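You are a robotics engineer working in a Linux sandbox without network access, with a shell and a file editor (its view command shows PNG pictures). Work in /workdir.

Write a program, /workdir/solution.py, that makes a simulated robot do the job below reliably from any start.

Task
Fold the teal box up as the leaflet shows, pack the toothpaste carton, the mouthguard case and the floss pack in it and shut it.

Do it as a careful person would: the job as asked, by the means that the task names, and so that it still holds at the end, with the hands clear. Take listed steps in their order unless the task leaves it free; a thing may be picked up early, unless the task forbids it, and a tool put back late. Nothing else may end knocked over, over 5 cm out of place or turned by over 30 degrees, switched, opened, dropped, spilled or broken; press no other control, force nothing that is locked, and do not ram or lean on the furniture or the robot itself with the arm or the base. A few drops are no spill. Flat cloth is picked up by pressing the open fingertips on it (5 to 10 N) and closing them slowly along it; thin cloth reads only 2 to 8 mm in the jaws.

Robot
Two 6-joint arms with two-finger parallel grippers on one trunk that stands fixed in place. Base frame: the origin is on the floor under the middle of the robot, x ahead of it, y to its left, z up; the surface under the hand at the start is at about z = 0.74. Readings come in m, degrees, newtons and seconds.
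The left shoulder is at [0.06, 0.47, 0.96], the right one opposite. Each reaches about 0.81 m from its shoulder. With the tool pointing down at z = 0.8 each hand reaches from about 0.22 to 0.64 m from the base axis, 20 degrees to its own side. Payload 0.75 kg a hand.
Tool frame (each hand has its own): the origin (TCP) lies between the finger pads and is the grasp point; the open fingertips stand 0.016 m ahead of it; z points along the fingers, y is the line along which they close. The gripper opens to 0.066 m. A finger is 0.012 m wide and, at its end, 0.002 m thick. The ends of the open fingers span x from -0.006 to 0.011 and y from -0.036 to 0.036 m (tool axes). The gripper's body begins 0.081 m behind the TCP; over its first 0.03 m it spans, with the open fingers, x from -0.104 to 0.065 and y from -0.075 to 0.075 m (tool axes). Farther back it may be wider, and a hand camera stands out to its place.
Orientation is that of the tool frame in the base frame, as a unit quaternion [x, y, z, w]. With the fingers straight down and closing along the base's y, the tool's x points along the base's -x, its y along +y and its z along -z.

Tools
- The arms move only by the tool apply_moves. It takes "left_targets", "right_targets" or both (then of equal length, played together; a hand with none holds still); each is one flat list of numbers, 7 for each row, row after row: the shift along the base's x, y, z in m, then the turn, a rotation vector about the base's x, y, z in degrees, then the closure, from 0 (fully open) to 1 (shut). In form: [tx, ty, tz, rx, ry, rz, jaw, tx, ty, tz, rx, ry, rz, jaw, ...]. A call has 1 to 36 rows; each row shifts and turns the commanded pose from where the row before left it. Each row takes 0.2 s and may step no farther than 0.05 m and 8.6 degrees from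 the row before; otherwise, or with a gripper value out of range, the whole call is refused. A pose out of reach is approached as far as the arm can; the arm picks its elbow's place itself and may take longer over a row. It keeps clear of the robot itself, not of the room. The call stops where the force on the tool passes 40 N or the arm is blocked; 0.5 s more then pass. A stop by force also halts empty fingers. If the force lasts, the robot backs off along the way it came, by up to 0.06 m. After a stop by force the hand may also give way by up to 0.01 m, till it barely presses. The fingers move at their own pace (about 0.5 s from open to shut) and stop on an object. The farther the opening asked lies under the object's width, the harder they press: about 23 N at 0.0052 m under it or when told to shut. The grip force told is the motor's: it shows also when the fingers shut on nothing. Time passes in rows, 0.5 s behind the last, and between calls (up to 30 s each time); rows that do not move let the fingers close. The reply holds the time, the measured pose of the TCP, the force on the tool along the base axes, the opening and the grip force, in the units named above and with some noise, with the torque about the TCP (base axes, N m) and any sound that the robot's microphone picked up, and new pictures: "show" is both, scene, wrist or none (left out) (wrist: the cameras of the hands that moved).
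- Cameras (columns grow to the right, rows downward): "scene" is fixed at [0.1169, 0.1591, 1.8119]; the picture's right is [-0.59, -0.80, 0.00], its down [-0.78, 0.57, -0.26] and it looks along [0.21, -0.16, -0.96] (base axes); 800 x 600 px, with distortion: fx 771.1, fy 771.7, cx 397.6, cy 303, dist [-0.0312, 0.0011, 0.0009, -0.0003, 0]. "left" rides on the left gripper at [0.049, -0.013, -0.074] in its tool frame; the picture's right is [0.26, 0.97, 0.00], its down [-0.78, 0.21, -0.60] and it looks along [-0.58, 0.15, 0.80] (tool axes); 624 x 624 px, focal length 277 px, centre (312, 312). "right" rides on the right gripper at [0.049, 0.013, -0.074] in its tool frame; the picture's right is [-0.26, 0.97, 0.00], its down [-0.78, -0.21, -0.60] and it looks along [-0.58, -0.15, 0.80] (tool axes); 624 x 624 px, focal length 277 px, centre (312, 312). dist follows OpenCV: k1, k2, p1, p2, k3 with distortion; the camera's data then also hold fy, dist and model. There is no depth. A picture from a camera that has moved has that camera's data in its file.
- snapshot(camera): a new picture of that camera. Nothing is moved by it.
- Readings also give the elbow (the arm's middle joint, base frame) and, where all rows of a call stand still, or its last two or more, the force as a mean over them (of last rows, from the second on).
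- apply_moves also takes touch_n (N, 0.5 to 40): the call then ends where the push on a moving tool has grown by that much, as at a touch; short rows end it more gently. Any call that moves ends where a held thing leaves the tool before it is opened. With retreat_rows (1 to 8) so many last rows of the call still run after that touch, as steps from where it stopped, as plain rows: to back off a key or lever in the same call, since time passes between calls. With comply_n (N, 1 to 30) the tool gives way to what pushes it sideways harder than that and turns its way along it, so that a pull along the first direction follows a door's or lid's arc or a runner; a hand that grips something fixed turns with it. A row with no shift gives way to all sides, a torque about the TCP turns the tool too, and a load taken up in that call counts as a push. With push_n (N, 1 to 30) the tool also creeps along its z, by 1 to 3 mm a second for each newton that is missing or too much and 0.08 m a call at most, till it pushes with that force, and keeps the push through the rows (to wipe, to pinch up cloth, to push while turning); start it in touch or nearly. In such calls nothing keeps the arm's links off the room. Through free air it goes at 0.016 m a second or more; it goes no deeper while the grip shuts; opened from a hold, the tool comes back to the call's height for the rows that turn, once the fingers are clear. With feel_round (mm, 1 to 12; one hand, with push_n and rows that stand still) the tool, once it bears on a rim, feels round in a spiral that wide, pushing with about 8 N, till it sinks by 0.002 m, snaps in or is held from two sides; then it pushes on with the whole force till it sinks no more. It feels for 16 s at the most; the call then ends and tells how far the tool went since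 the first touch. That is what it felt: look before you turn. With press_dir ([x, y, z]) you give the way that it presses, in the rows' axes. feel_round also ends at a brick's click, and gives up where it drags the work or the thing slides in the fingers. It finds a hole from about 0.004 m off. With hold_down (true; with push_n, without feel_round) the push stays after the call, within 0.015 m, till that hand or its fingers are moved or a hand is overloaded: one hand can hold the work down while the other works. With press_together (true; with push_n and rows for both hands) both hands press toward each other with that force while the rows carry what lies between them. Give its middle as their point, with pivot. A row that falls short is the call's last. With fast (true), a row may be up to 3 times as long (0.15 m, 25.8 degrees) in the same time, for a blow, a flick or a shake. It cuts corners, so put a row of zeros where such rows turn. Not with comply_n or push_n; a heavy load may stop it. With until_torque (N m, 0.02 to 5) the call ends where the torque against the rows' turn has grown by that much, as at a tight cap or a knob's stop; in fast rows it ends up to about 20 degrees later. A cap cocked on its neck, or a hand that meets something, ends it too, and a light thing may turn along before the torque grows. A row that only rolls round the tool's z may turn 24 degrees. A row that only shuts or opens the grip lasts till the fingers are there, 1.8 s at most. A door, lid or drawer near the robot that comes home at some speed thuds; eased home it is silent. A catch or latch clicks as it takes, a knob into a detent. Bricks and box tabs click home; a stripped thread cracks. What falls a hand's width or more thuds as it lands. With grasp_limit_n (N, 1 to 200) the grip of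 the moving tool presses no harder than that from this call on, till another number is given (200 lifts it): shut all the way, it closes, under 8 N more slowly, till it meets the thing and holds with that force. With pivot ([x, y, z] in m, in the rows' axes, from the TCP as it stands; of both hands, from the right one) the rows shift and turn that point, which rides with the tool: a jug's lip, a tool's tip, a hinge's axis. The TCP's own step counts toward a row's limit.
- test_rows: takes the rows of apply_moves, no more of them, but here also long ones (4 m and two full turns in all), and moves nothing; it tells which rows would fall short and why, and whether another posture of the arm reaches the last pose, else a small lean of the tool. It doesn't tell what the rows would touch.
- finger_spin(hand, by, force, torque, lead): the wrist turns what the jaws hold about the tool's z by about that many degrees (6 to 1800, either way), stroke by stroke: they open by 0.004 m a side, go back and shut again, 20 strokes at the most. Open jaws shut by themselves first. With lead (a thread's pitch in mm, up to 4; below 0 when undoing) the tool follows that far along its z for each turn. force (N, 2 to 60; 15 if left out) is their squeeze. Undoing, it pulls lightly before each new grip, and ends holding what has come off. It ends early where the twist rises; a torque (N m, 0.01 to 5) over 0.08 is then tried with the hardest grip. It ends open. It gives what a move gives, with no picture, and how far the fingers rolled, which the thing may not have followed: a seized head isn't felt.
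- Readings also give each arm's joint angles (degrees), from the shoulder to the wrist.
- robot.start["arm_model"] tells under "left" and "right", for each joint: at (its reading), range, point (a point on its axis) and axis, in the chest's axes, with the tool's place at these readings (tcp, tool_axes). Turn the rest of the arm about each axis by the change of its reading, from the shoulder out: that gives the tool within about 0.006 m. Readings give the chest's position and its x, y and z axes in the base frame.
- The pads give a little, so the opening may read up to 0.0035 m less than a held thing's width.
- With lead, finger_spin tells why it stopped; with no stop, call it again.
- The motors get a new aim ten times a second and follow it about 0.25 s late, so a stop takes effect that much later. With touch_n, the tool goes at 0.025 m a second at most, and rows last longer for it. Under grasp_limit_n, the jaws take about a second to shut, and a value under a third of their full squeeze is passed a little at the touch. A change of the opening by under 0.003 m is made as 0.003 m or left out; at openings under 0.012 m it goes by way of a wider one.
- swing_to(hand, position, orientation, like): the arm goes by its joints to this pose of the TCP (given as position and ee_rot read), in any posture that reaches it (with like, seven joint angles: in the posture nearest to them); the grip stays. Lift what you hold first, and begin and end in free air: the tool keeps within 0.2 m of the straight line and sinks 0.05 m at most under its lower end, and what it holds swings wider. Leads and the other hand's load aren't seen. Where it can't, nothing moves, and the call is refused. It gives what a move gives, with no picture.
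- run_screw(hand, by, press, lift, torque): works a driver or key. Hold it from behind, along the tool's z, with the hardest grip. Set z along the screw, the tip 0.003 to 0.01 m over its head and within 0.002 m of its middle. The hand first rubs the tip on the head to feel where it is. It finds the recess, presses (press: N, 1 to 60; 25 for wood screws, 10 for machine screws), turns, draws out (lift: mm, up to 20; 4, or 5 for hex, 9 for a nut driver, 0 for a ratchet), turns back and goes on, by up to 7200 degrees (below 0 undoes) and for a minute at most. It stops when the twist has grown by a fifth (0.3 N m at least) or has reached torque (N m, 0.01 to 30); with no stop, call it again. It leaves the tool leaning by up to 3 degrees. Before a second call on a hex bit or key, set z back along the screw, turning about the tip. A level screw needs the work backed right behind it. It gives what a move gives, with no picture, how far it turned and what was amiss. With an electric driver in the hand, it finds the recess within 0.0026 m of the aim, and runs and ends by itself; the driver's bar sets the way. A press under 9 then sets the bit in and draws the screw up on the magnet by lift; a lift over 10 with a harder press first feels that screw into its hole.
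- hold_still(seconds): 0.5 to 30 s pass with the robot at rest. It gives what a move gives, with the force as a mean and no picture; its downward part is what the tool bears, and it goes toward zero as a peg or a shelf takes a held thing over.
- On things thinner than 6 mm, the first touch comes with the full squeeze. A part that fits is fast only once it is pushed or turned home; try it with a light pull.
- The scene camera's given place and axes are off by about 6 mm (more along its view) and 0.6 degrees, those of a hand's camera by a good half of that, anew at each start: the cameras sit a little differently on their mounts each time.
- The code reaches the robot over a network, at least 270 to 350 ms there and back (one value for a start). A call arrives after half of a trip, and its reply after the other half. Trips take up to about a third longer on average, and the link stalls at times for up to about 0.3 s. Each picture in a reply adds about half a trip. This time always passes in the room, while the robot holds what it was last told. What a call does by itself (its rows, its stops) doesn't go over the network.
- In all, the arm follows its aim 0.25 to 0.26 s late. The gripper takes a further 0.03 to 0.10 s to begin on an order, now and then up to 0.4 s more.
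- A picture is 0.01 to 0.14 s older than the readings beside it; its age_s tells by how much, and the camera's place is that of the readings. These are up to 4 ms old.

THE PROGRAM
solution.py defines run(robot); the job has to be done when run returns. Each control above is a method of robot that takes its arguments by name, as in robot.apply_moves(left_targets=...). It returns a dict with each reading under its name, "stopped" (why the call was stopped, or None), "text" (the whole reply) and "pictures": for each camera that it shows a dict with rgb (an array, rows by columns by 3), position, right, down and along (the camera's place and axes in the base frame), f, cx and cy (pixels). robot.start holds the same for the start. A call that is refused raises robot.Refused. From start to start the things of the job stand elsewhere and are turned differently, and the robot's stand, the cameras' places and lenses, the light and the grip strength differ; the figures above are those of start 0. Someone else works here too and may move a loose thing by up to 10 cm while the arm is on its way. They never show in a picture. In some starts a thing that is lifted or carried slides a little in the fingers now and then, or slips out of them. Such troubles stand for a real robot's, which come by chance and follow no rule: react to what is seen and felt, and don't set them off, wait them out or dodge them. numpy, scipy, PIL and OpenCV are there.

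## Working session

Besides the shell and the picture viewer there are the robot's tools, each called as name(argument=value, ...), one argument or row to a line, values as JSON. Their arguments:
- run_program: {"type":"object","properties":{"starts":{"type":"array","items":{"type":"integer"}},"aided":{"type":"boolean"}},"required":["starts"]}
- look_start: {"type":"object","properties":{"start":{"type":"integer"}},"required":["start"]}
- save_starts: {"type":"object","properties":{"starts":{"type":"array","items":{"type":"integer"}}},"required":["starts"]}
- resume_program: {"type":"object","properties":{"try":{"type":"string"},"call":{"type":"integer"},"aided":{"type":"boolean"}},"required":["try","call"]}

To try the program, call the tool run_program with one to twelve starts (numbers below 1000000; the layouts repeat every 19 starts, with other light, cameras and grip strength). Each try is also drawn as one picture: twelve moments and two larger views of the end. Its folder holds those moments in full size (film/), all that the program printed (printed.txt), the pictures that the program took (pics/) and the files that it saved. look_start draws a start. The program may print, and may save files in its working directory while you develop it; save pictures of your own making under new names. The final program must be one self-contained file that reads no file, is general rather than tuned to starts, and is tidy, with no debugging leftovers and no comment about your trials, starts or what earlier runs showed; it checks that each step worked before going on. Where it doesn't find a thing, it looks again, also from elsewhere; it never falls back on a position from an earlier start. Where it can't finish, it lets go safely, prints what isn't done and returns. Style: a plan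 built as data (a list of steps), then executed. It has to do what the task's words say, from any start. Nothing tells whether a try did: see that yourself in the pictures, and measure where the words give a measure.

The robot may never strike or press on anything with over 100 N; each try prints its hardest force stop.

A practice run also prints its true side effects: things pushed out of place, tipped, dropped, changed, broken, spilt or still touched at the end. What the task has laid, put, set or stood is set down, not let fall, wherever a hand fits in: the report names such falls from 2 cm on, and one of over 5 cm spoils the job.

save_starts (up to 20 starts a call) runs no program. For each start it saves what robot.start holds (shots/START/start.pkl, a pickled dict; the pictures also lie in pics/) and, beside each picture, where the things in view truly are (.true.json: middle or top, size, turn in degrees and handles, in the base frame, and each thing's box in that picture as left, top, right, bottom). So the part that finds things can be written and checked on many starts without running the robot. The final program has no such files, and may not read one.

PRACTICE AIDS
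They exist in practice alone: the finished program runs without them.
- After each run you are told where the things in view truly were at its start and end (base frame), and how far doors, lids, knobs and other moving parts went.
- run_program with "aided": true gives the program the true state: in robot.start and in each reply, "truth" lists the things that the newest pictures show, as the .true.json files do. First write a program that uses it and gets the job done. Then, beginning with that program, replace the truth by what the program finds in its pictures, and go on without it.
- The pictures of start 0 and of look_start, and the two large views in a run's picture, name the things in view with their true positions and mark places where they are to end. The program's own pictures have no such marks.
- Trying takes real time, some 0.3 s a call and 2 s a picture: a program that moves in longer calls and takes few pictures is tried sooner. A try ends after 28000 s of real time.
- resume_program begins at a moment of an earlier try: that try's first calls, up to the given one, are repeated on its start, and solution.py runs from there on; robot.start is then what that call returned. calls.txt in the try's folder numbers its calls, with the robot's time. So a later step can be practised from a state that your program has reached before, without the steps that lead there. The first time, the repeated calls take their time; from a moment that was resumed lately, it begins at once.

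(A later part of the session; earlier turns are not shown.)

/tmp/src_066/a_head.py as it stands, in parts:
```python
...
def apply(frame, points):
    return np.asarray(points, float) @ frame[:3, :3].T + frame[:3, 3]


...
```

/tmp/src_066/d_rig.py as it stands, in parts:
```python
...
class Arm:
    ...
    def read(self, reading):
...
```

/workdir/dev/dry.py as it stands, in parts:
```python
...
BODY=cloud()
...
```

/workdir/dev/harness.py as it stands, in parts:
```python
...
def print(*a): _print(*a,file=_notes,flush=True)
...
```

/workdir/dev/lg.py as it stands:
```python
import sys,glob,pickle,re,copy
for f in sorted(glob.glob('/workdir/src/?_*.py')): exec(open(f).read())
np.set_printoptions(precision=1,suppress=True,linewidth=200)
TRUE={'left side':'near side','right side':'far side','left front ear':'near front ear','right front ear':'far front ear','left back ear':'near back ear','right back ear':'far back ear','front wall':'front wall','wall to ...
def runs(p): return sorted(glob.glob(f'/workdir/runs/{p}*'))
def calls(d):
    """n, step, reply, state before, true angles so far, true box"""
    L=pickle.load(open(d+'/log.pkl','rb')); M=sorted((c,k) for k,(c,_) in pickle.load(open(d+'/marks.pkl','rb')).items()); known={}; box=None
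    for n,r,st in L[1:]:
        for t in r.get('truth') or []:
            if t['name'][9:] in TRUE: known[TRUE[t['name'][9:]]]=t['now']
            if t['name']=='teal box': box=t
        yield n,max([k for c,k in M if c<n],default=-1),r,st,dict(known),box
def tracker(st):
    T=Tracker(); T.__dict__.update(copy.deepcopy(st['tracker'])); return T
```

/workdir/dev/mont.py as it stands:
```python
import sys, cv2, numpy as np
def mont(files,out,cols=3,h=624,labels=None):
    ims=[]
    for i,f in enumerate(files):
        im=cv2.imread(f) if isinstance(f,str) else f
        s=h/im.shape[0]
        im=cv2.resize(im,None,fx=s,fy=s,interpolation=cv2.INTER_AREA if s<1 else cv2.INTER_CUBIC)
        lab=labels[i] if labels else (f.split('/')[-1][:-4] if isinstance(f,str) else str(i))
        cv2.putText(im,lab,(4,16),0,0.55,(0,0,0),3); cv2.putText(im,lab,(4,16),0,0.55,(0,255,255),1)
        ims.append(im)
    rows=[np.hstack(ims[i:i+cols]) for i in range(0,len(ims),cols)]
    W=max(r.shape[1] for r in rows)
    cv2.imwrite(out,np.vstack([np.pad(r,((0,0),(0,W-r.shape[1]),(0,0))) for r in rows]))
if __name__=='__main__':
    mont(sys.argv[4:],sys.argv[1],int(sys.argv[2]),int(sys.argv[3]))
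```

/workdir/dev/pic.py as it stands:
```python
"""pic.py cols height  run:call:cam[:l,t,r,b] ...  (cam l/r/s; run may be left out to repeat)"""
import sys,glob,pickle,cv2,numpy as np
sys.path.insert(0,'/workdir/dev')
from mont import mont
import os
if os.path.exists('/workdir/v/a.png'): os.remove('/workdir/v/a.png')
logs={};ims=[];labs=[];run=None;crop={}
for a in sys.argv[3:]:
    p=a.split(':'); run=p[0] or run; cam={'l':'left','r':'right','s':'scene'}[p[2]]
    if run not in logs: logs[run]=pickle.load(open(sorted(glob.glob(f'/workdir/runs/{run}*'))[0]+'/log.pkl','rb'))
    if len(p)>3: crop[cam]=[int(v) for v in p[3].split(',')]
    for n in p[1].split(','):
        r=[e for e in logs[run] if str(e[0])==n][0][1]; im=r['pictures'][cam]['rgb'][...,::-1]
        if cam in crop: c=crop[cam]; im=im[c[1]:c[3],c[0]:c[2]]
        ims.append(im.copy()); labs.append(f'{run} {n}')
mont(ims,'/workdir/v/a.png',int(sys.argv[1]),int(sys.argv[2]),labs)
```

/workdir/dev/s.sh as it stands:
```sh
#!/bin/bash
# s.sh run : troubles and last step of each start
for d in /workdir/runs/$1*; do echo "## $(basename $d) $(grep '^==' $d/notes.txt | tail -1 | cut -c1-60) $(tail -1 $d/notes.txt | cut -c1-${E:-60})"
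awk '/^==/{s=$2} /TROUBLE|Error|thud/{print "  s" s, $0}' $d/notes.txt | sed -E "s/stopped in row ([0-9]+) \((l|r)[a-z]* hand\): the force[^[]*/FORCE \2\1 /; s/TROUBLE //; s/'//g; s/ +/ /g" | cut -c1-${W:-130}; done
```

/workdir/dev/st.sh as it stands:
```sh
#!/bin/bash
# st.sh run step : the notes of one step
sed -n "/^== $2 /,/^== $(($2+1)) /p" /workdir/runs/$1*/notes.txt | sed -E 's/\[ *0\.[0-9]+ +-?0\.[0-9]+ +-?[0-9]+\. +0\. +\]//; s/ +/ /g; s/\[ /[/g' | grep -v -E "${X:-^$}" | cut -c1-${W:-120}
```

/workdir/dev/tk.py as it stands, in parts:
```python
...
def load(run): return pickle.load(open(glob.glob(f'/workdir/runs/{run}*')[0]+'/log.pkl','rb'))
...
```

run_program(
  starts=[205,217,218,219,220,221,222,223,224,225,226,227],
  aided=true,
)

```text
start 205: the program ran to its end; ended at 1858 s after 945 calls; force stops 0; side effects: none; picture: runs/066_start205/film.png
truly, at the start (base frame, m): teal box middle [0.343, 0.145, 0.741], turned -28.0 degrees; toothpaste carton middle [0.272, -0.091, 0.753], turned -45.0 degrees; teal box inside top [0.344, 0.146, 0.743], turned -28.0 degrees; mouthguard case middle [0.534, -0.025, 0.752], turned -107.0 degrees; floss pack middle [0.491, -0.19, 0.75], turned 154.0 degrees; teal box right front ear middle [0.395, 0.001, 0.741], turned to -0.0 degrees (shut 90.0, open 0.0); teal box inner wall middle [0.267, 0.001, 0.741], turned to -0.0 degrees (shut 90.0, open 0.0); teal box wall top middle [0.281, 0.027, 0.741], turned to -0.0 degrees (shut 90.0, open 0.0); teal box front wall middle [0.295, 0.054, 0.741], turned to -0.0 degrees (shut 90.0, open 0.0); teal box left front ear middle [0.195, 0.107, 0.741], turned to -0.0 degrees (shut 90.0, open 0.0); teal box left side middle [0.243, 0.198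, 0.741], turned to -0.0 degrees (shut 90.0, open 0.0); teal box right side middle [0.443, 0.092, 0.741], turned to -0.0 degrees (shut 90.0, open 0.0); teal box back wall middle [0.391, 0.236, 0.741], turned to -0.0 degrees (shut 90.0, open 0.0); teal box left back ear middle [0.291, 0.288, 0.741], turned to 0.0 degrees (shut 90.0, open 0.0); teal box right back ear middle [0.491, 0.183, 0.741], turned to 0.0 degrees (shut 90.0, open 0.0); teal box lid middle [0.437, 0.323, 0.741], turned to 0.0 degrees (shut 90.0, open 0.0)
truly, at the end (base frame, m): teal box middle [0.345, 0.1, 0.741], turned 0.0 degrees; toothpaste carton middle [0.344, 0.146, 0.756], turned 180.0 degrees; teal box inside top [0.345, 0.102, 0.743], turned 0.0 degrees; mouthguard case middle [0.372, 0.082, 0.755], turned -91.0 degrees; floss pack middle [0.303, 0.084, 0.753], turned 91.0 degrees; new sieve middle [0.3, -0.65, 0.766], turned -90.0 degrees
truly, parts that move: teal box right front ear turns from 90 (shut) to 0 (open) degrees: -0 at the start, -15.5 to 150.6 on the way, 89.6 at the end; teal box inner wall turns from 90 (shut) to 0 (open) degrees: -0 at the start, -0.1 to 126 on the way, 89.9 at the end; teal box wall top turns from 90 (shut) to 0 (open) degrees: -0 at the start, -0.1 to 90 on the way, 89.3 at the end; teal box front wall turns from 90 (shut) to 0 (open) degrees: -0 at the start, -2.2 to 90.6 on the way, 89.5 at the end; teal box left front ear turns from 90 (shut) to 0 (open) degrees: -0 at the start, -22.2 to 151.9 on the way, 89.6 at the end; teal box left side turns from 90 (shut) to 0 (open) degrees: -0 at the start, -0 to 146.1 on the way, 89.6 at the end; teal box right side turns from 90 (shut) to 0 (open) degrees: -0 at the start, -0 to 143.7 on the way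, 89.6 at the end; teal box back wall turns from 90 (shut) to 0 (open) degrees: -0 at the start, -1.5 to 90.6 on the way, 87.7 at the end

start 217: the program ran to its end; ended at 1921 s after 956 calls; force stops 0; side effects: none; picture: runs/066_start217/film.png
truly, at the start (base frame, m): teal box middle [0.411, 0.144, 0.741], turned -19.0 degrees; toothpaste carton middle [0.632, -0.104, 0.753], turned 74.0 degrees; teal box inside top [0.412, 0.146, 0.743], turned -19.0 degrees; mouthguard case middle [0.542, -0.115, 0.752], turned -80.0 degrees; floss pack middle [0.464, -0.17, 0.75], turned -86.0 degrees; teal box inner wall middle [0.36, -0.01, 0.741], turned to -0.0 degrees (shut 90.0, open 0.0); teal box left side middle [0.304, 0.18, 0.741], turned to -0.0 degrees (shut 90.0, open 0.0); teal box wall top middle [0.369, 0.018, 0.741], turned to -0.0 degrees (shut 90.0, open 0.0); teal box left front ear middle [0.272, 0.083, 0.741], turned to -0.0 degrees (shut 90.0, open 0.0); teal box front wall middle [0.378, 0.046, 0.741], turned to -0.0 degrees (shut 90.0, open 0.0); teal box left back ear middle [0.337, 0.277, 0.741], turned to 0.0 degrees (shut 90.0, open 0.0); teal box right front ear middle [0.486, 0.011, 0.741], turned to -0.0 degrees (shut 90.0, open 0.0); teal box back wall middle [0.444, 0.242, 0.741], turned to -0.0 degrees (shut 90.0, open 0.0); teal box right side middle [0.519, 0.108, 0.741], turned to -0.0 degrees (shut 90.0, open 0.0); teal box right back ear middle [0.551, 0.205, 0.741], turned to 0.0 degrees (shut 90.0, open 0.0); teal box left lid wing middle [0.38, 0.371, 0.741], turned to 0.0 degrees (shut 90.0, open 0.0)
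truly, at the end (base frame, m): teal box middle [0.374, 0.096, 0.741], turned -2.0 degrees; toothpaste carton middle [0.38, 0.139, 0.756], turned -2.0 degrees; teal box inside top [0.374, 0.098, 0.743], turned -2.0 degrees; mouthguard case middle [0.398, 0.071, 0.755], turned -100.0 degrees; floss pack middle [0.334, 0.078, 0.753], turned -86.0 degrees; new sieve middle [0.35, -0.65, 0.766], turned -90.0 degrees
truly, parts that move: teal box inner wall turns from 90 (shut) to 0 (open) degrees: -0 at the start, -0 to 123.7 on the way, 87.6 at the end; teal box left side turns from 90 (shut) to 0 (open) degrees: -0 at the start, -0 to 143.3 on the way, 89.7 at the end; teal box wall top turns from 90 (shut) to 0 (open) degrees: -0 at the start, -3.9 to 93.9 on the way, 91.8 at the end; teal box left front ear turns from 90 (shut) to 0 (open) degrees: -0 at the start, -14.7 to 152.1 on the way, 89.6 at the end; teal box front wall turns from 90 (shut) to 0 (open) degrees: -0 at the start, -4.2 to 90.9 on the way, 89.5 at the end; teal box left back ear turns from 90 (shut) to 0 (open) degrees: 0 at the start, -14.9 to 163.4 on the way, 89.5 at the end; teal box right front ear turns from 90 (shut) to 0 (open) degrees: -0 at the start, -11.2 to 150.8 on the way, 89.6 at the end; teal box back wall turns from 90 (shut) to 0 (open) degrees: -0 at the start, -1.5 to 90.6 on the way, 87.8 at the end

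start 218: the program ran to its end; ended at 1844 s after 975 calls; force stops 0; side effects: none; picture: runs/066_start218/film.png
truly, at the start (base frame, m): teal box middle [0.318, 0.246, 0.741], turned -23.0 degrees; toothpaste carton middle [0.321, -0.029, 0.753], turned -113.0 degrees; teal box inside top [0.319, 0.248, 0.743], turned -23.0 degrees; mouthguard case middle [0.447, -0.091, 0.752], turned -172.0 degrees; floss pack middle [0.466, 0.067, 0.75], turned -24.0 degrees; teal box back wall middle [0.359, 0.341, 0.741], turned to -0.0 degrees (shut 90.0, open 0.0); teal box lid middle [0.398, 0.431, 0.741], turned to 0.0 degrees (shut 90.0, open 0.0); teal box left back ear middle [0.255, 0.385, 0.741], turned to 0.0 degrees (shut 90.0, open 0.0); teal box right back ear middle [0.463, 0.296, 0.741], turned to 0.0 degrees (shut 90.0, open 0.0); teal box left lid wing middle [0.305, 0.474, 0.741], turned to 0.0 degrees (shut 90.0, open 0.0); teal box right lid wing middle [0.493, 0.394, 0.741], turned to 0.0 degrees (shut 90.0, open 0.0); teal box left side middle [0.215, 0.291, 0.741], turned to -0.0 degrees (shut 90.0, open 0.0); teal box right side middle [0.422, 0.201, 0.741], turned to -0.0 degrees (shut 90.0, open 0.0); teal box right front ear middle [0.382, 0.107, 0.741], turned to -0.0 degrees (shut 90.0, open 0.0); teal box lid flap middle [0.435, 0.517, 0.741], turned to 0.0 degrees (shut 90.0, open 0.0); teal box inner wall middle [0.254, 0.097, 0.741], turned to -0.0 degrees (shut 90.0, open 0.0)
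truly, at the end (base frame, m): teal box middle [0.346, 0.106, 0.741], turned -1.0 degrees; toothpaste carton middle [0.343, 0.149, 0.756], turned -2.0 degrees; teal box inside top [0.346, 0.107, 0.743], turned -1.0 degrees; mouthguard case middle [0.372, 0.087, 0.755], turned -92.0 degrees; floss pack middle [0.308, 0.091, 0.753], turned -90.0 degrees; new sieve middle [0.3, -0.55, 0.766], turned -90.0 degrees
truly, parts that move: teal box back wall turns from 90 (shut) to 0 (open) degrees: -0 at the start, -1.5 to 90.6 on the way, 87.7 at the end; teal box lid turns from 90 (shut) to 0 (open) degrees: 0 at the start, -2.7 to 94.2 on the way, 94.2 at the end; teal box left back ear turns from 90 (shut) to 0 (open) degrees: 0 at the start, -4.3 to 162.4 on the way, 89.8 at the end; teal box right back ear turns from 90 (shut) to 0 (open) degrees: 0 at the start, -16.8 to 160.7 on the way, 92.4 at the end; teal box left lid wing turns from 90 (shut) to 0 (open) degrees: 0 at the start, 0 to 159.4 on the way, 89.3 at the end; teal box right lid wing turns from 90 (shut) to 0 (open) degrees: 0 at the start, 0 to 157.3 on the way, 89.1 at the end; teal box left side turns from 90 (shut) to 0 (open) degrees: -0 at the start, -0 to 137.7 on the way, 89.6 at the end; teal box right side turns from 90 (shut) to 0 (open) degrees: -0 at the start, -0 to 143.9 on the way, 89.6 at the end

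start 219: the program ran to its end; ended at 2088 s after 1031 calls; force stops 0; side effects: none; picture: runs/066_start219/film.png
truly, at the start (base frame, m): teal box middle [0.292, 0.145, 0.741], turned -13.0 degrees; toothpaste carton middle [0.274, -0.095, 0.753], turned -38.0 degrees; teal box inside top [0.293, 0.147, 0.743], turned -13.0 degrees; mouthguard case middle [0.389, -0.179, 0.752], turned -118.0 degrees; floss pack middle [0.459, -0.059, 0.75], turned 105.0 degrees; teal box inner wall middle [0.257, -0.013, 0.741], turned to -0.0 degrees (shut 90.0, open 0.0); teal box wall top middle [0.263, 0.015, 0.741], turned to -0.0 degrees (shut 90.0, open 0.0); teal box right front ear middle [0.38, 0.02, 0.741], turned to -0.0 degrees (shut 90.0, open 0.0); teal box front wall middle [0.27, 0.044, 0.741], turned to -0.0 degrees (shut 90.0, open 0.0); teal box left side middle [0.182, 0.17, 0.741], turned to -0.0 degrees (shut 90.0, open 0.0); teal box left front ear middle [0.16, 0.07, 0.741], turned to -0.0 degrees (shut 90.0, open 0.0); teal box back wall middle [0.315, 0.246, 0.741], turned to -0.0 degrees (shut 90.0, open 0.0); teal box right side middle [0.403, 0.12, 0.741], turned to -0.0 degrees (shut 90.0, open 0.0); teal box left back ear middle [0.205, 0.27, 0.741], turned to 0.0 degrees (shut 90.0, open 0.0); teal box right back ear middle [0.425, 0.22, 0.741], turned to 0.0 degrees (shut 90.0, open 0.0); teal box lid middle [0.337, 0.342, 0.741], turned to 0.0 degrees (shut 90.0, open 0.0)
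truly, at the end (base frame, m): teal box middle [0.343, 0.102, 0.741], turned 0.0 degrees; toothpaste carton middle [0.34, 0.146, 0.756], turned 1.0 degrees; teal box inside top [0.343, 0.103, 0.743], turned 0.0 degrees; mouthguard case middle [0.367, 0.081, 0.755], turned -91.0 degrees; floss pack middle [0.305, 0.083, 0.753], turned 180.0 degrees; new sieve middle [0.3, -0.6, 0.766], turned -90.0 degrees
truly, parts that move: teal box inner wall turns from 90 (shut) to 0 (open) degrees: -0 at the start, -0.2 to 123.1 on the way, 88.3 at the end; teal box wall top turns from 90 (shut) to 0 (open) degrees: -0 at the start, -0.2 to 91.7 on the way, 90.9 at the end; teal box right front ear turns from 90 (shut) to 0 (open) degrees: -0 at the start, -16 to 150.5 on the way, 89.6 at the end; teal box front wall turns from 90 (shut) to 0 (open) degrees: -0 at the start, -1.2 to 91.9 on the way, 89.5 at the end; teal box left side turns from 90 (shut) to 0 (open) degrees: -0 at the start, -0 to 142.2 on the way, 89.6 at the end; teal box left front ear turns from 90 (shut) to 0 (open) degrees: -0 at the start, -12.1 to 152.2 on the way, 89.6 at the end; teal box back wall turns from 90 (shut) to 0 (open) degrees: -0 at the start, -2.6 to 90.7 on the way, 87.8 at the end; teal box right side turns from 90 (shut) to 0 (open) degrees: -0 at the start, -0 to 143.8 on the way, 89.6 at the end

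start 220: the program ran to its end; ended at 1813 s after 960 calls; force stops 0; side effects: none; picture: runs/066_start220/film.png
truly, at the start (base frame, m): teal box middle [0.355, 0.193, 0.741], turned -10.0 degrees; toothpaste carton middle [0.434, -0.107, 0.753], turned 1.0 degrees; teal box inside top [0.355, 0.194, 0.743], turned -10.0 degrees; mouthguard case middle [0.394, -0.281, 0.752], turned -67.0 degrees; floss pack middle [0.48, -0.013, 0.75], turned -10.0 degrees; teal box front wall middle [0.337, 0.091, 0.741], turned to -0.0 degrees (shut 90.0, open 0.0); teal box left side middle [0.243, 0.212, 0.741], turned to -0.0 degrees (shut 90.0, open 0.0); teal box wall top middle [0.332, 0.061, 0.741], turned to -0.0 degrees (shut 90.0, open 0.0); teal box left front ear middle [0.226, 0.11, 0.741], turned to -0.0 degrees (shut 90.0, open 0.0); teal box inner wall middle [0.327, 0.032, 0.741], turned to -0.0 degrees (shut 90.0, open 0.0); teal box back wall middle [0.372, 0.294, 0.741], turned to -0.0 degrees (shut 90.0, open 0.0); teal box right side middle [0.466, 0.174, 0.741], turned to -0.0 degrees (shut 90.0, open 0.0); teal box left back ear middle [0.26, 0.313, 0.741], turned to 0.0 degrees (shut 90.0, open 0.0); teal box right front ear middle [0.449, 0.073, 0.741], turned to -0.0 degrees (shut 90.0, open 0.0); teal box right back ear middle [0.483, 0.275, 0.741], turned to 0.0 degrees (shut 90.0, open 0.0); teal box lid middle [0.388, 0.391, 0.741], turned to 0.0 degrees (shut 90.0, open 0.0)
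truly, at the end (base frame, m): teal box middle [0.351, 0.093, 0.741], turned -1.0 degrees; toothpaste carton middle [0.349, 0.138, 0.756], turned -1.0 degrees; teal box inside top [0.351, 0.094, 0.743], turned -1.0 degrees; mouthguard case middle [0.378, 0.075, 0.755], turned 88.0 degrees; floss pack middle [0.309, 0.077, 0.753], turned 0.0 degrees; new sieve middle [0.3, -0.6, 0.766], turned -90.0 degrees
truly, parts that move: teal box front wall turns from 90 (shut) to 0 (open) degrees: -0 at the start, -2 to 90.7 on the way, 89.5 at the end; teal box left side turns from 90 (shut) to 0 (open) degrees: -0 at the start, -0 to 143.7 on the way, 89.6 at the end; teal box wall top turns from 90 (shut) to 0 (open) degrees: -0 at the start, -0.1 to 94 on the way, 92.3 at the end; teal box left front ear turns from 90 (shut) to 0 (open) degrees: -0 at the start, -15.9 to 151.5 on the way, 89.6 at the end; teal box inner wall turns from 90 (shut) to 0 (open) degrees: -0 at the start, -0 to 122.7 on the way, 86.9 at the end; teal box back wall turns from 90 (shut) to 0 (open) degrees: -0 at the start, -1.4 to 90.6 on the way, 87.6 at the end; teal box right side turns from 90 (shut) to 0 (open) degrees: -0 at the start, -0 to 140.2 on the way, 89.6 at the end; teal box left back ear turns from 90 (shut) to 0 (open) degrees: 0 at the start, -16.2 to 163.3 on the way, 89.5 at the end

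start 221: the program ran to its end; ended at 1804 s after 933 calls; force stops 0; side effects: none; picture: runs/066_start221/film.png
truly, at the start (base frame, m): teal box middle [0.291, 0.146, 0.741], turned -8.0 degrees; toothpaste carton middle [0.318, -0.112, 0.753], turned -42.0 degrees; teal box inside top [0.291, 0.147, 0.743], turned -8.0 degrees; mouthguard case middle [0.308, -0.273, 0.752], turned 175.0 degrees; floss pack middle [0.458, -0.119, 0.75], turned 171.0 degrees; teal box right side middle [0.403, 0.131, 0.741], turned to -0.0 degrees (shut 90.0, open 0.0); teal box right back ear middle [0.417, 0.232, 0.741], turned to 0.0 degrees (shut 90.0, open 0.0); teal box right front ear middle [0.39, 0.029, 0.741], turned to -0.0 degrees (shut 90.0, open 0.0); teal box back wall middle [0.305, 0.248, 0.741], turned to -0.0 degrees (shut 90.0, open 0.0); teal box front wall middle [0.277, 0.043, 0.741], turned to -0.0 degrees (shut 90.0, open 0.0); teal box wall top middle [0.273, 0.014, 0.741], turned to -0.0 degrees (shut 90.0, open 0.0); teal box right lid wing middle [0.42, 0.335, 0.741], turned to 0.0 degrees (shut 90.0, open 0.0); teal box inner wall middle [0.27, -0.015, 0.741], turned to -0.0 degrees (shut 90.0, open 0.0); teal box lid middle [0.318, 0.345, 0.741], turned to 0.0 degrees (shut 90.0, open 0.0); teal box left side middle [0.179, 0.161, 0.741], turned to -0.0 degrees (shut 90.0, open 0.0); teal box left back ear middle [0.193, 0.262, 0.741], turned to 0.0 degrees (shut 90.0, open 0.0)
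truly, at the end (base frame, m): teal box middle [0.347, 0.098, 0.741], turned 1.0 degrees; toothpaste carton middle [0.346, 0.144, 0.756], turned -179.0 degrees; teal box inside top [0.347, 0.1, 0.743], turned 1.0 degrees; mouthguard case middle [0.374, 0.079, 0.755], turned -88.0 degrees; floss pack middle [0.306, 0.081, 0.753], turned -179.0 degrees; new sieve middle [0.25, -0.65, 0.766], turned -90.0 degrees
truly, parts that move: teal box right side turns from 90 (shut) to 0 (open) degrees: -0 at the start, -0 to 144.2 on the way, 89.3 at the end; teal box right back ear turns from 90 (shut) to 0 (open) degrees: 0 at the start, -17.3 to 161.6 on the way, 91.3 at the end; teal box right front ear turns from 90 (shut) to 0 (open) degrees: -0 at the start, -17 to 151.8 on the way, 89.6 at the end; teal box back wall turns from 90 (shut) to 0 (open) degrees: -0 at the start, -1.6 to 90.5 on the way, 87.6 at the end; teal box front wall turns from 90 (shut) to 0 (open) degrees: -0 at the start, -4.1 to 90.6 on the way, 89.5 at the end; teal box wall top turns from 90 (shut) to 0 (open) degrees: -0 at the start, -0.1 to 86.6 on the way, 86.3 at the end; teal box right lid wing turns from 90 (shut) to 0 (open) degrees: 0 at the start, 0 to 159 on the way, 89.4 at the end; teal box inner wall turns from 90 (shut) to 0 (open) degrees: -0 at the start, -0 to 124.6 on the way, 92.9 at the end

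start 222: the program ran to its end; ended at 1754 s after 911 calls; force stops 1, the hardest at 40 N; side effects: none; picture: runs/066_start222/film.png
truly, at the start (base frame, m): teal box middle [0.323, 0.225, 0.741], turned 20.0 degrees; toothpaste carton middle [0.364, -0.02, 0.753], turned -157.0 degrees; teal box inside top [0.322, 0.226, 0.743], turned 20.0 degrees; mouthguard case middle [0.397, -0.22, 0.752], turned -10.0 degrees; floss pack middle [0.503, -0.118, 0.75], turned -171.0 degrees; teal box right side middle [0.429, 0.264, 0.741], turned to -0.0 degrees (shut 90.0, open 0.0); teal box right front ear middle [0.464, 0.168, 0.741], turned to -0.0 degrees (shut 90.0, open 0.0); teal box right back ear middle [0.393, 0.36, 0.741], turned to 0.0 degrees (shut 90.0, open 0.0); teal box front wall middle [0.359, 0.128, 0.741], turned to -0.0 degrees (shut 90.0, open 0.0); teal box back wall middle [0.287, 0.321, 0.741], turned to -0.0 degrees (shut 90.0, open 0.0); teal box wall top middle [0.369, 0.1, 0.741], turned to -0.0 degrees (shut 90.0, open 0.0); teal box inner wall middle [0.38, 0.072, 0.741], turned to -0.0 degrees (shut 90.0, open 0.0); teal box left front ear middle [0.253, 0.089, 0.741], turned to -0.0 degrees (shut 90.0, open 0.0); teal box left side middle [0.217, 0.185, 0.741], turned to 0.0 degrees (shut 90.0, open 0.0); teal box right lid wing middle [0.347, 0.452, 0.741], turned to 0.0 degrees (shut 90.0, open 0.0); teal box left back ear middle [0.181, 0.281, 0.741], turned to 0.0 degrees (shut 90.0, open 0.0)
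truly, at the end (base frame, m): teal box middle [0.347, 0.096, 0.741], turned 0.0 degrees; toothpaste carton middle [0.351, 0.138, 0.756], turned 179.0 degrees; teal box inside top [0.347, 0.098, 0.743], turned 0.0 degrees; mouthguard case middle [0.372, 0.077, 0.755], turned 90.0 degrees; floss pack middle [0.304, 0.078, 0.753], turned -180.0 degrees; new sieve middle [0.3, -0.55, 0.766], turned -90.0 degrees
truly, parts that move: teal box right side turns from 90 (shut) to 0 (open) degrees: -0 at the start, -0 to 142.4 on the way, 89.6 at the end; teal box right front ear turns from 90 (shut) to 0 (open) degrees: -0 at the start, -12.5 to 151.4 on the way, 89.6 at the end; teal box right back ear turns from 90 (shut) to 0 (open) degrees: 0 at the start, -12.7 to 161.9 on the way, 93.9 at the end; teal box front wall turns from 90 (shut) to 0 (open) degrees: -0 at the start, -1.6 to 91 on the way, 89.5 at the end; teal box back wall turns from 90 (shut) to 0 (open) degrees: -0 at the start, -2.4 to 90.6 on the way, 87.7 at the end; teal box wall top turns from 90 (shut) to 0 (open) degrees: -0 at the start, -0.2 to 92.1 on the way, 91.2 at the end; teal box inner wall turns from 90 (shut) to 0 (open) degrees: -0 at the start, -0.1 to 123.7 on the way, 88 at the end; teal box left front ear turns from 90 (shut) to 0 (open) degrees: -0 at the start, -14.8 to 151.4 on the way, 89.6 at the end

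start 223: the program ran to its end; ended at 1675 s after 886 calls; force stops 0; side effects: none; picture: runs/066_start223/film.png
truly, at the start (base frame, m): teal box middle [0.402, 0.192, 0.741], turned 0.0 degrees; toothpaste carton middle [0.314, -0.082, 0.753], turned -24.0 degrees; teal box inside top [0.402, 0.193, 0.743], turned 0.0 degrees; mouthguard case middle [0.494, -0.255, 0.752], turned -143.0 degrees; floss pack middle [0.492, -0.064, 0.75], turned 40.0 degrees; teal box left front ear middle [0.29, 0.088, 0.741], turned to -0.0 degrees (shut 90.0, open 0.0); teal box front wall middle [0.403, 0.088, 0.741], turned to -0.0 degrees (shut 90.0, open 0.0); teal box left side middle [0.289, 0.191, 0.741], turned to -0.0 degrees (shut 90.0, open 0.0); teal box wall top middle [0.403, 0.058, 0.741], turned to -0.0 degrees (shut 90.0, open 0.0); teal box inner wall middle [0.403, 0.029, 0.741], turned to -0.0 degrees (shut 90.0, open 0.0); teal box left back ear middle [0.289, 0.293, 0.741], turned to 0.0 degrees (shut 90.0, open 0.0); teal box back wall middle [0.402, 0.295, 0.741], turned to -0.0 degrees (shut 90.0, open 0.0); teal box right front ear middle [0.516, 0.09, 0.741], turned to -0.0 degrees (shut 90.0, open 0.0); teal box right side middle [0.515, 0.192, 0.741], turned to -0.0 degrees (shut 90.0, open 0.0); teal box right back ear middle [0.515, 0.295, 0.741], turned to 0.0 degrees (shut 90.0, open 0.0); teal box left lid wing middle [0.299, 0.395, 0.741], turned to 0.0 degrees (shut 90.0, open 0.0)
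truly, at the end (base frame, m): teal box middle [0.344, 0.099, 0.741], turned -1.0 degrees; toothpaste carton middle [0.347, 0.145, 0.756], turned -1.0 degrees; teal box inside top [0.344, 0.101, 0.743], turned -1.0 degrees; mouthguard case middle [0.371, 0.081, 0.755], turned -93.0 degrees; floss pack middle [0.3, 0.083, 0.753], turned 91.0 degrees; new sieve middle [0.35, -0.6, 0.766], turned -90.0 degrees
truly, parts that move: teal box left front ear turns from 90 (shut) to 0 (open) degrees: -0 at the start, -16.8 to 151.9 on the way, 89.6 at the end; teal box front wall turns from 90 (shut) to 0 (open) degrees: -0 at the start, -2.3 to 91.3 on the way, 89.5 at the end; teal box left side turns from 90 (shut) to 0 (open) degrees: -0 at the start, -0 to 144.4 on the way, 89.4 at the end; teal box wall top turns from 90 (shut) to 0 (open) degrees: -0 at the start, -0.3 to 90.8 on the way, 90.3 at the end; teal box inner wall turns from 90 (shut) to 0 (open) degrees: -0 at the start, -0 to 124 on the way, 88.9 at the end; teal box left back ear turns from 90 (shut) to 0 (open) degrees: 0 at the start, -17 to 163.3 on the way, 89.5 at the end; teal box back wall turns from 90 (shut) to 0 (open) degrees: -0 at the start, -2.1 to 90.6 on the way, 87.7 at the end; teal box right front ear turns from 90 (shut) to 0 (open) degrees: -0 at the start, -23.3 to 151.2 on the way, 89.6 at the end

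start 224: the simulator could not run this start; take another

start 225: the program ran to its end; ended at 1867 s after 980 calls; force stops 2, the hardest at 40 N; side effects: none; picture: runs/066_start225/film.png
truly, at the start (base frame, m): teal box middle [0.378, 0.224, 0.741], turned -13.0 degrees; toothpaste carton middle [0.513, -0.199, 0.753], turned -40.0 degrees; teal box inside top [0.378, 0.226, 0.743], turned -13.0 degrees; mouthguard case middle [0.384, -0.248, 0.752], turned 115.0 degrees; floss pack middle [0.347, -0.098, 0.75], turned 156.0 degrees; teal box front wall middle [0.355, 0.124, 0.741], turned to -0.0 degrees (shut 90.0, open 0.0); teal box wall top middle [0.348, 0.094, 0.741], turned to -0.0 degrees (shut 90.0, open 0.0); teal box right side middle [0.488, 0.199, 0.741], turned to -0.0 degrees (shut 90.0, open 0.0); teal box right front ear middle [0.465, 0.099, 0.741], turned to -0.0 degrees (shut 90.0, open 0.0); teal box inner wall middle [0.341, 0.066, 0.741], turned to -0.0 degrees (shut 90.0, open 0.0); teal box left side middle [0.268, 0.25, 0.741], turned to -0.0 degrees (shut 90.0, open 0.0); teal box left front ear middle [0.245, 0.15, 0.741], turned to -0.0 degrees (shut 90.0, open 0.0); teal box back wall middle [0.401, 0.325, 0.741], turned to -0.0 degrees (shut 90.0, open 0.0); teal box right back ear middle [0.511, 0.299, 0.741], turned to 0.0 degrees (shut 90.0, open 0.0); teal box left back ear middle [0.291, 0.349, 0.741], turned to 0.0 degrees (shut 90.0, open 0.0); teal box lid middle [0.423, 0.42, 0.741], turned to 0.0 degrees (shut 90.0, open 0.0)
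truly, at the end (base frame, m): teal box middle [0.348, 0.092, 0.741], turned 0.0 degrees; toothpaste carton middle [0.343, 0.138, 0.756], turned -180.0 degrees; teal box inside top [0.348, 0.093, 0.743], turned 0.0 degrees; mouthguard case middle [0.371, 0.075, 0.755], turned -91.0 degrees; floss pack middle [0.304, 0.076, 0.753], turned -179.0 degrees; new sieve middle [0.35, -0.6, 0.766], turned -90.0 degrees
truly, parts that move: teal box front wall turns from 90 (shut) to 0 (open) degrees: -0 at the start, -3.6 to 91.6 on the way, 89.6 at the end; teal box wall top turns from 90 (shut) to 0 (open) degrees: -0 at the start, -3.5 to 81 on the way, 80.2 at the end; teal box right side turns from 90 (shut) to 0 (open) degrees: -0 at the start, -0 to 144.5 on the way, 89.4 at the end; teal box right front ear turns from 90 (shut) to 0 (open) degrees: -0 at the start, -18.1 to 152.6 on the way, 89.6 at the end; teal box inner wall turns from 90 (shut) to 0 (open) degrees: -0 at the start, -0 to 121.5 on the way, 99 at the end; teal box left side turns from 90 (shut) to 0 (open) degrees: -0 at the start, -0 to 143.7 on the way, 89.4 at the end; teal box left front ear turns from 90 (shut) to 0 (open) degrees: -0 at the start, -15.1 to 151.7 on the way, 89.6 at the end; teal box back wall turns from 90 (shut) to 0 (open) degrees: -0 at the start, -4.2 to 90.6 on the way, 87.7 at the end

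start 226: the program ran to its end; ended at 1994 s after 964 calls; force stops 0; side effects: none; picture: runs/066_start226/film.png
truly, at the start (base frame, m): teal box middle [0.3, 0.05, 0.741], turned 7.0 degrees; toothpaste carton middle [0.227, -0.228, 0.753], turned 95.0 degrees; teal box inside top [0.3, 0.051, 0.743], turned 7.0 degrees; mouthguard case middle [0.385, -0.273, 0.752], turned -102.0 degrees; floss pack middle [0.417, -0.183, 0.75], turned -33.0 degrees; teal box front wall middle [0.313, -0.053, 0.741], turned to -0.0 degrees (shut 90.0, open 0.0); teal box wall top middle [0.317, -0.082, 0.741], turned to -0.0 degrees (shut 90.0, open 0.0); teal box left front ear middle [0.201, -0.066, 0.741], turned to -0.0 degrees (shut 90.0, open 0.0); teal box left side middle [0.188, 0.035, 0.741], turned to -0.0 degrees (shut 90.0, open 0.0); teal box inner wall middle [0.321, -0.112, 0.741], turned to -0.0 degrees (shut 90.0, open 0.0); teal box right front ear middle [0.425, -0.038, 0.741], turned to -0.0 degrees (shut 90.0, open 0.0); teal box right side middle [0.412, 0.064, 0.741], turned to -0.0 degrees (shut 90.0, open 0.0); teal box back wall middle [0.287, 0.152, 0.741], turned to -0.0 degrees (shut 90.0, open 0.0); teal box left back ear middle [0.175, 0.137, 0.741], turned to 0.0 degrees (shut 90.0, open 0.0); teal box right back ear middle [0.399, 0.166, 0.741], turned to 0.0 degrees (shut 90.0, open 0.0); teal box lid middle [0.275, 0.249, 0.741], turned to 0.0 degrees (shut 90.0, open 0.0)
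truly, at the end (base frame, m): teal box middle [0.343, 0.099, 0.741], turned -1.0 degrees; toothpaste carton middle [0.344, 0.146, 0.756], turned -2.0 degrees; teal box inside top [0.343, 0.101, 0.743], turned -1.0 degrees; mouthguard case middle [0.366, 0.08, 0.755], turned -92.0 degrees; floss pack middle [0.3, 0.084, 0.753], turned -90.0 degrees; new sieve middle [0.25, -0.7, 0.766], turned -90.0 degrees
truly, parts that move: teal box front wall turns from 90 (shut) to 0 (open) degrees: -0 at the start, -3.1 to 90.6 on the way, 89.5 at the end; teal box wall top turns from 90 (shut) to 0 (open) degrees: -0 at the start, -4.4 to 82.1 on the way, 81.7 at the end; teal box left front ear turns from 90 (shut) to 0 (open) degrees: -0 at the start, -16.1 to 152.2 on the way, 89.6 at the end; teal box left side turns from 90 (shut) to 0 (open) degrees: -0 at the start, -0 to 143.7 on the way, 89.7 at the end; teal box inner wall turns from 90 (shut) to 0 (open) degrees: -0 at the start, -0 to 127.2 on the way, 97.4 at the end; teal box right front ear turns from 90 (shut) to 0 (open) degrees: -0 at the start, -21.4 to 152.1 on the way, 89.6 at the end; teal box right side turns from 90 (shut) to 0 (open) degrees: -0 at the start, -0 to 145.8 on the way, 89.7 at the end; teal box back wall turns from 90 (shut) to 0 (open) degrees: -0 at the start, -1.7 to 90.6 on the way, 87.8 at the end

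start 227: the simulator could not run this start; take another
```

```bash
cd /workdir && ls runs | grep 066 | tr '\n' ' '; echo; W=140 dev/s.sh 066; ls runs/066_start224 runs/066_start227 2>&1 | head; for d in runs/066*; do echo "$(basename $d | cut -c10-) $(grep -h 'shut?' $d/notes.txt | tail -1 | tr -s ' ')"; done
```

```text
066_start205 066_start217 066_start218 066_start219 066_start220 066_start221 066_start222 066_start223 066_start224 066_start225 066_start226 066_start227 
## 066_start205 == 19 END call 945 [ 0.349  0.097 -0.74 ] == 19 END call 945 [ 0.349  0.097 -0.74 ]
 s1 18 stopped in row 5 (right hand): the held thing left the tool; the commanded pose [set_aside, carry, move] [ 0.343 0.145 -28. 0. ]
## 066_start217 == 19 END call 956 [ 0.378  0.097 -1.213] == 19 END call 956 [ 0.378  0.097 -1.213]
 s15 870 something is in the way of the mouthguard case [pack, carry] [ 0.348 -0.098 -9. 0. ]
## 066_start218 == 19 END call 975 [ 0.352  0.1   -1.332] == 19 END call 975 [ 0.352  0.1   -1.332]
## 066_start219 == 19 END call 1031 [ 0.35   0.098 -0.713] == 19 END call 1031 [ 0.35   0.098 -0.713]
 s3 49 the floss pack has moved [set_aside, carry, pick_up] [ 0.292 0.145 -13. 0. ]
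## 066_start220 == 19 END call 960 [ 0.351  0.095 -0.413] == 19 END call 960 [ 0.351  0.095 -0.413]
 s1 11 the toothpaste carton has moved [set_aside, carry, pick_up] [ 0.355 0.193 -10. 0. ]
 s9 525 a place is out of reach [lock_front_wall, click_tabs, let_up] [0.354 0.017 0. 0. ] top=93 inner=87
 s15 874 stopped in row 5 (right hand): the held thing left the tool; the commanded pose [pack, carry, move] [ 0.35 -0.017 0. 0. ]
## 066_start221 == 19 END call 933 [ 0.351  0.097 -0.125] == 19 END call 933 [ 0.351  0.097 -0.125]
 s14 827 the toothpaste carton has moved [pack, carry, pick_up] [ 0.347 -0.012 0. 0. ]
## 066_start222 == 19 END call 911 [ 0.35   0.096 -0.292] == 19 END call 911 [ 0.35   0.096 -0.292]
 s10 503 FORCE l3 [fold_up, stand_up, stroke] [ 0.347 -0.032 0. 0. ] flap=5
 s16 845 the floss pack has moved [pack, carry, pick_up] [ 0.346 -0.012 0. 0. ]
## 066_start223 == 19 END call 886 [ 0.35   0.099 -1.123] == 19 END call 886 [ 0.35   0.099 -1.123]
## 066_start224 == 13 raise the back wall call 821 t=None   842 (35, 6) w=2.3 [ 0.351 -0.011  0.     0.   ] back=35
 s10 604 FORCE l1 [fold_up, stand_up, sweep] [ 0.355 -0.038 -1. 0. ]
## 066_start225 == 19 END call 980 [ 0.351  0.095 -0.14 ] == 19 END call 980 [ 0.351  0.095 -0.14 ]
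## 066_start226 == 19 END call 964 [ 0.35   0.099 -1.264] == 19 END call 964 [ 0.35   0.099 -1.264]
## 066_start227 == 19 END call 851 [ 0.348  0.101 -1.295] == 19 END call 851 [ 0.348  0.101 -1.295]
runs/066_start224:
notes.txt
pics
printed.txt
solution.py

runs/066_start227:
log.pkl
marks.pkl
notes.txt
205  945 shut? lid 92 covered 1.00 [0.345 0.1 0. 0. ]
217  956 shut? lid 92 covered 1.00 [ 0.374 0.096 -2. 0. ]
218  975 shut? lid 92 covered 1.00 [ 0.346 0.106 -1. 0. ]
219  1031 shut? lid 92 covered 1.00 [0.343 0.102 0. 0. ]
220  960 shut? lid 94 covered 1.00 [ 0.351 0.093 -1. 0. ]
221  933 shut? lid 92 covered 1.00 [0.347 0.098 1. 0. ]
222  911 shut? lid 92 covered 1.00 [0.347 0.096 0. 0. ]
223  886 shut? lid 92 covered 1.00 [ 0.344 0.099 -1. 0. ]
224 
225  980 shut? lid 92 covered 1.00 [0.348 0.092 0. 0. ]
226  964 shut? lid 92 covered 1.00 [ 0.343 0.099 -1. 0. ]
227  851 shut? lid 92 covered 1.00 [ 0.347 0.099 -1. 0. ]
```

```bash
cd /workdir && cat runs/066_start224/printed.txt | tail -5; ls runs/066_start227; tail -3 runs/066_start227/printed.txt; for s in 13 14 15 16 17; do W=140 X='see right 0.00' dev/st.sh 066_start217 $s | tail -n +2; done; W=150 X='lag=' dev/st.sh 066_start220 9 | tail -14
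```

```text
log.pkl
marks.pkl
notes.txt
pics
printed.txt
solution.py
 820 (15, 3) w=2.5 back=13 nw=89
 821 (35, 6) w=2.5 back=34 lid=3
 822 (55, 6) w=2.5 back=53
 823 (68, 6) w=2.5 back=66
 824 (78, 5) w=2.5 back=78 lid=0
 825 (60, 4) w=2.5 back=58 lid=6
 826 (42, 2) w=2.5 back=42 lid=2
 827 opened back=25 lid=-0
== 14 pack the toothpaste carton call 831 t=None
 833 scene tooth [0.529 -0.385 91.4 ] d [7. 4.] 0
 835 right tooth [0.529 -0.39 91.4 ] d [7. -1.] 0
 837 right tooth [0.529 -0.389 91.4 ] d [7. -0.] 0
 837 grasp toothpaste carton (0, 0) 0 [0.344 0.029 -0.36 ] 
 839 right tooth [0.528 -0.389 91.4 ] d [6. 0.] 0
 841 right tooth [0.527 -0.388 92.1 ] d [5. 1.] 1
 843 holds 33.4 6.8 
 846 see right 0.79 d[0.7 -3.6 0.6]
 847 down 33.4 6.4 lag [-1.928 -1.516 -0.76 ] 
 850 right tooth [0.349 0.028 -1.76 ] d [1. -5.] 0
== 15 pack the mouthguard case call 850 t=None
 853 scene mouth [0.416 -0.436 -3.7 ] d [7. 4.] -2
 855 right mouth [0.412 -0.442 -0.7 ] d [3. -2.] 1
 857 right mouth [0.412 -0.442 -2.3 ] d [3. -2.] 0
 857 grasp mouthguard case (0, 0) 0 [0.368 -0.034 89.72 ] 
 859 right mouth [0.413 -0.443 -3.7 ] d [4. -3.] -2
 861 right mouth [0.413 -0.443 -3.7 ] d [4. -3.] -2
 863 holds 55.3 7.6 
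 867 down 54.3 7.6 lag [-2.257 -2.337 -10.993] 
 870 TROUBLE something is in the way of the mouthguard case ['pack', 'carry'] 
 875 see scene 0.00 d[-4. 81.8 8.7]
 877 scene mouth [0.414 -0.44 -3. ] d [7. 5.] 2
 879 right mouth [0.409 -0.446 -3.7 ] d [2. -1.] 1
 881 right mouth [0.41 -0.445 -3.9 ] d [3. 0.] 1
 881 grasp mouthguard case (0, 0) 0 [0.373 -0.118 80.956] 
 883 right mouth [0.411 -0.446 -3.9 ] d [4. -1.] 1
 885 right mouth [0.411 -0.445 -3.2 ] d [4. -0.] 2
 887 holds 54.7 7.4 
 891 down 54.9 7.7 lag [-3.758 1.871 -0.333] 
 894 right mouth [0.378 -0.12 79.556] d [5. 2.] 0
== 16 pack the floss pack call 894 t=None
 897 scene floss [0.295 -0.328 -90. ] d [6. 1.] 0
 899 right floss [0.293 -0.328 -90. ] d [4. 1.] 0
 901 right floss [0.293 -0.327 -90. ] d [4. 2.] 0
 901 grasp floss pack (0, 0) 90 [0.309 -0.105 -9.029] 
 903 right floss [0.294 -0.328 -89.3 ] d [5. 1.] 1
 905 right floss [0.294 -0.327 -89.3 ] d [5. 2.] 1
 907 holds 49.0 7.5 
 911 down 49.0 6.9 lag [2.073 -2.841 -2.792] 
 914 right floss [0.309 -0.103 -99.029] d [4. 1.] 1
== 17 push the box within the left hand's reach call 914 t=None
 920 see scene 0.98 d[3. 0.4 0.9] back=24(30)
== 18 shut the lid call 920 t=None
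512 REACH row 2 (row 2: the arm would meet the robot's body; short by 0.008 m and 1.0 degrees)
 512 bore [0. 0. 0.] [-5.3 7.1 31.7] at [-63.1 -72.1 56.6] rise 0.0 [0.354 0.017 0. 3. ]
 514 squeezed 8.4 top=74 inner=106
515 REACH row 1 (row 1: the arm would meet the robot's body; short by 0.006 m and 1.0 degrees)
516 REACH row 1 (row 1: the arm would meet the robot's body; short by 0.015 m and 1.0 degrees)
517 HEARD click, click
 521 bore [0. 0. 0.] [-1.3 -0.6 26.5] at [-63. -67.2 54.2] rise 0.0 ns=89 fs=89 top=89 inner=91
523 REACH row 1 (row 1: the arm would meet the robot's body; short by 0.01 m and 1.0 degrees)
 525 TROUBLE a place is out of reach ['lock_front_wall', 'click_tabs', 'let_up'] top=93 inner=87
526 REACH row 1 (row 1: the arm would meet the robot's body; short by 0.005 m and 0.0 degrees)
528 REACH row 1 (row 1: the arm would meet the robot's body; short by 0.013 m and 1.0 degrees)
 533 see scene 0.91 d[-1.4 2.6 0.4] top=94(57) inner=86(120)
 535 see scene 0.97 d[-1.8 2.5 0.3] top=94(90)
== 10 crease the lid's flap call 535 t=None
```

```bash
cd /workdir && cat > /tmp/q.py <<'EOF'
exec(open('/workdir/dev/lg.py').read())
d=runs('066_start217')[0]
for n,s,r,st,k,b in calls(d):
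    if 861<=n<=876:
        t=[t for t in r.get('truth') or [] if t['name']=='mouthguard case']
        print(n,r['args'][0],list(r.get('pictures') or []),np.array(r['right_position'])*1000 if 'right_position' in r else '',r.get('right_grip_width'),r.get('right_contact_force'),[(x['centre'],x['tilt']) for x in t],b['centre'][:2])
EOF
python3 /tmp/q.py | tr -s ' '; python3 dev/pic.py 2 420 066_start217:862,866:right
```

```text
861 snapshot ['right'] None None [([0.409, -0.44, 0.752], 0)] [0.343, -0.013]
862 apply_moves [] [ 412.9 -443.8 765.2] 0.0657 [4.2, 2.1, 5.7] [([0.409, -0.44, 0.752], 0)] [0.343, -0.013]
863 apply_moves [] [ 413.1 -444.3 764.2] 0.0553 [-3.2, -0.4, 4.6] [([0.409, -0.442, 0.753], 0)] [0.343, -0.013]
864 apply_moves [] [ 414.2 -443.3 776.2] 0.0545 [-1.6, -0.8, -8.9] [([0.412, -0.441, 0.754], 0)] [0.343, -0.013]
865 apply_moves [] [369.2 -40.9 833.7] 0.0543 [-13.0, -16.2, 0.0] [([0.365, -0.034, 0.811], 1)] [0.343, -0.013]
866 snapshot ['right'] None None [([0.366, -0.033, 0.812], 1)] [0.343, -0.013]
867 apply_moves [] [373.1 -37.2 777.7] 0.0543 [0.7, 2.5, 11.5] [([0.368, -0.03, 0.755], 0)] [0.343, -0.013]
868 hold_still [] [373. -37. 777.2] 0.0545 [0.0, 0.2, 11.4] [([0.368, -0.03, 0.755], 0)] [0.343, -0.013]
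869 apply_moves [] [ 409.8 -446.5 773.1] 0.0547 [0.5, -0.6, 12.3] [([0.407, -0.444, 0.752], 0)] [0.348, -0.098]
870 apply_moves [] [ 410. -447.1 758.3] 0.0553 [-5.4, -0.4, 12.9] [([0.407, -0.445, 0.752], 0)] [0.348, -0.098]
871 apply_moves [] [ 410. -447.1 757.9] 0.0551 [-4.6, -0.8, 12.0] [([0.407, -0.445, 0.752], 0)] [0.348, -0.098]
872 apply_moves [] [ 409.5 -447.3 756.7] 0.0654 [0.3, -1.8, 11.1] [([0.407, -0.445, 0.752], 0)] [0.348, -0.098]
873 apply_moves [] [ 411.2 -443.7 825.8] 0.0659 [-2.4, -0.6, -8.6] [([0.407, -0.445, 0.752], 0)] [0.348, -0.098]
874 apply_moves [] [ 267.9 -483.7 1045.1] 0.0659 [1.2, 1.9, -7.3] [([0.407, -0.445, 0.752], 0)] [0.348, -0.098]
875 snapshot ['scene'] None None [([0.407, -0.445, 0.752], 0)] [0.348, -0.098]
876 snapshot ['scene'] None None [([0.407, -0.445, 0.752], 0)] [0.348, -0.098]Traceback (most recent call last):
  File "/workdir/dev/pic.py", line 9, in <module>
    p=a.split(':'); run=p[0] or run; cam={'l':'left','r':'right','s':'scene'}[p[2]]
                                         ~~~~~~~~~~~~~~~~~~~~~~~~~~~~~~~~~~~~^^^^^^
KeyError: 'right'
```

View /workdir/v/a.png

```text
The path /workdir/v/a.png does not exist. Please provide a valid path.
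```

```bash
cd /workdir && cat > /tmp/cl3.py <<'EOF'
import sys; sys.argv=['x']; __name__='m'
exec(open('/workdir/dev/dry.py').read())
import pickle,glob,os
def cl(f):
    p=apply(f,BODY); c=np.maximum(p[:,0]-0.18,p[:,2]-0.833); i=c.argmin(); return round(c[i]*1000),(p[i]*1000).round()[[0,2]]
for d in sorted(glob.glob('/workdir/runs/066*')+glob.glob('/workdir/runs/065*')+glob.glob('/workdir/runs/064_start216')):
    if not os.path.exists(d+'/log.pkl'): continue
    L=pickle.load(open(d+'/log.pkl','rb')); M=pickle.load(open(d+'/marks.pkl','rb')); a=M[9][0]; b=M[10][0] if 10 in M else a+80
    C=[(n,cl(st['arms']['left']['command']),"robot's body" in r['text']) for n,r,st in L[a+1:b] if 'left_position' in r]
    m=min(C,key=lambda c:c[1][0])
    print(d[-12:],m[:2],[(n,c[0],c[1]) for n,c,f in C if f][:4])
EOF
S=205 python3 /tmp/cl3.py | sed 's/array//g' | tr -s ' '
```

```text
064_start216 (508, (-7, ([173., 791.]))) []
065_start122 (561, (4, ([180., 837.]))) []
065_start203 (538, (14, ([194., 842.]))) []
065_start205 (502, (43, ([207., 876.]))) []
065_start206 (583, (8, ([188., 831.]))) []
065_start209 (508, (7, ([187., 826.]))) []
065_start210 (508, (0, ([180., 826.]))) []
065_start211 (461, (10, ([189., 843.]))) []
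065_start212 (473, (1, ([181., 824.]))) []
065_start213 (528, (5, ([181., 838.]))) []
065_start214 (482, (1, ([181., 823.]))) []
065_start215 (524, (0, ([177., 833.]))) []
065_start216 (497, (5, ([185., 827.]))) []
066_start205 (518, (2, ([182., 833.]))) []
066_start217 (491, (-1, ([179., 831.]))) [(491, -1, ([179., 831.]))]
066_start218 (467, (-5, ([175., 828.]))) [(467, -5, ([175., 828.])), (468, 10, ([187., 843.])), (480, -4, ([176., 825.])), (483, 2, ([181., 835.]))]
066_start219 (535, (2, ([182., 835.]))) []
066_start220 (512, (-7, ([173., 825.]))) [(483, -6, ([171., 827.])), (484, 19, ([181., 852.])), (496, -6, ([172., 827.])), (497, 20, ([182., 853.]))]
066_start221 (486, (5, ([184., 838.]))) []
066_start222 (473, (5, ([185., 829.]))) []
066_start223 (496, (-6, ([174., 819.]))) [(495, -5, ([175., 825.])), (496, -6, ([174., 819.]))]
066_start225 (521, (14, ([194., 840.]))) []
066_start226 (541, (-4, ([176., 828.]))) [(541, -4, ([176., 828.]))]Traceback (most recent call last):
  File "/tmp/cl3.py", line 8, in <module>
    L=pickle.load(open(d+'/log.pkl','rb')); M=pickle.load(open(d+'/marks.pkl','rb')); a=M[9][0]; b=M[10][0] if 10 in M else a+80
EOFError: Ran out of input
```

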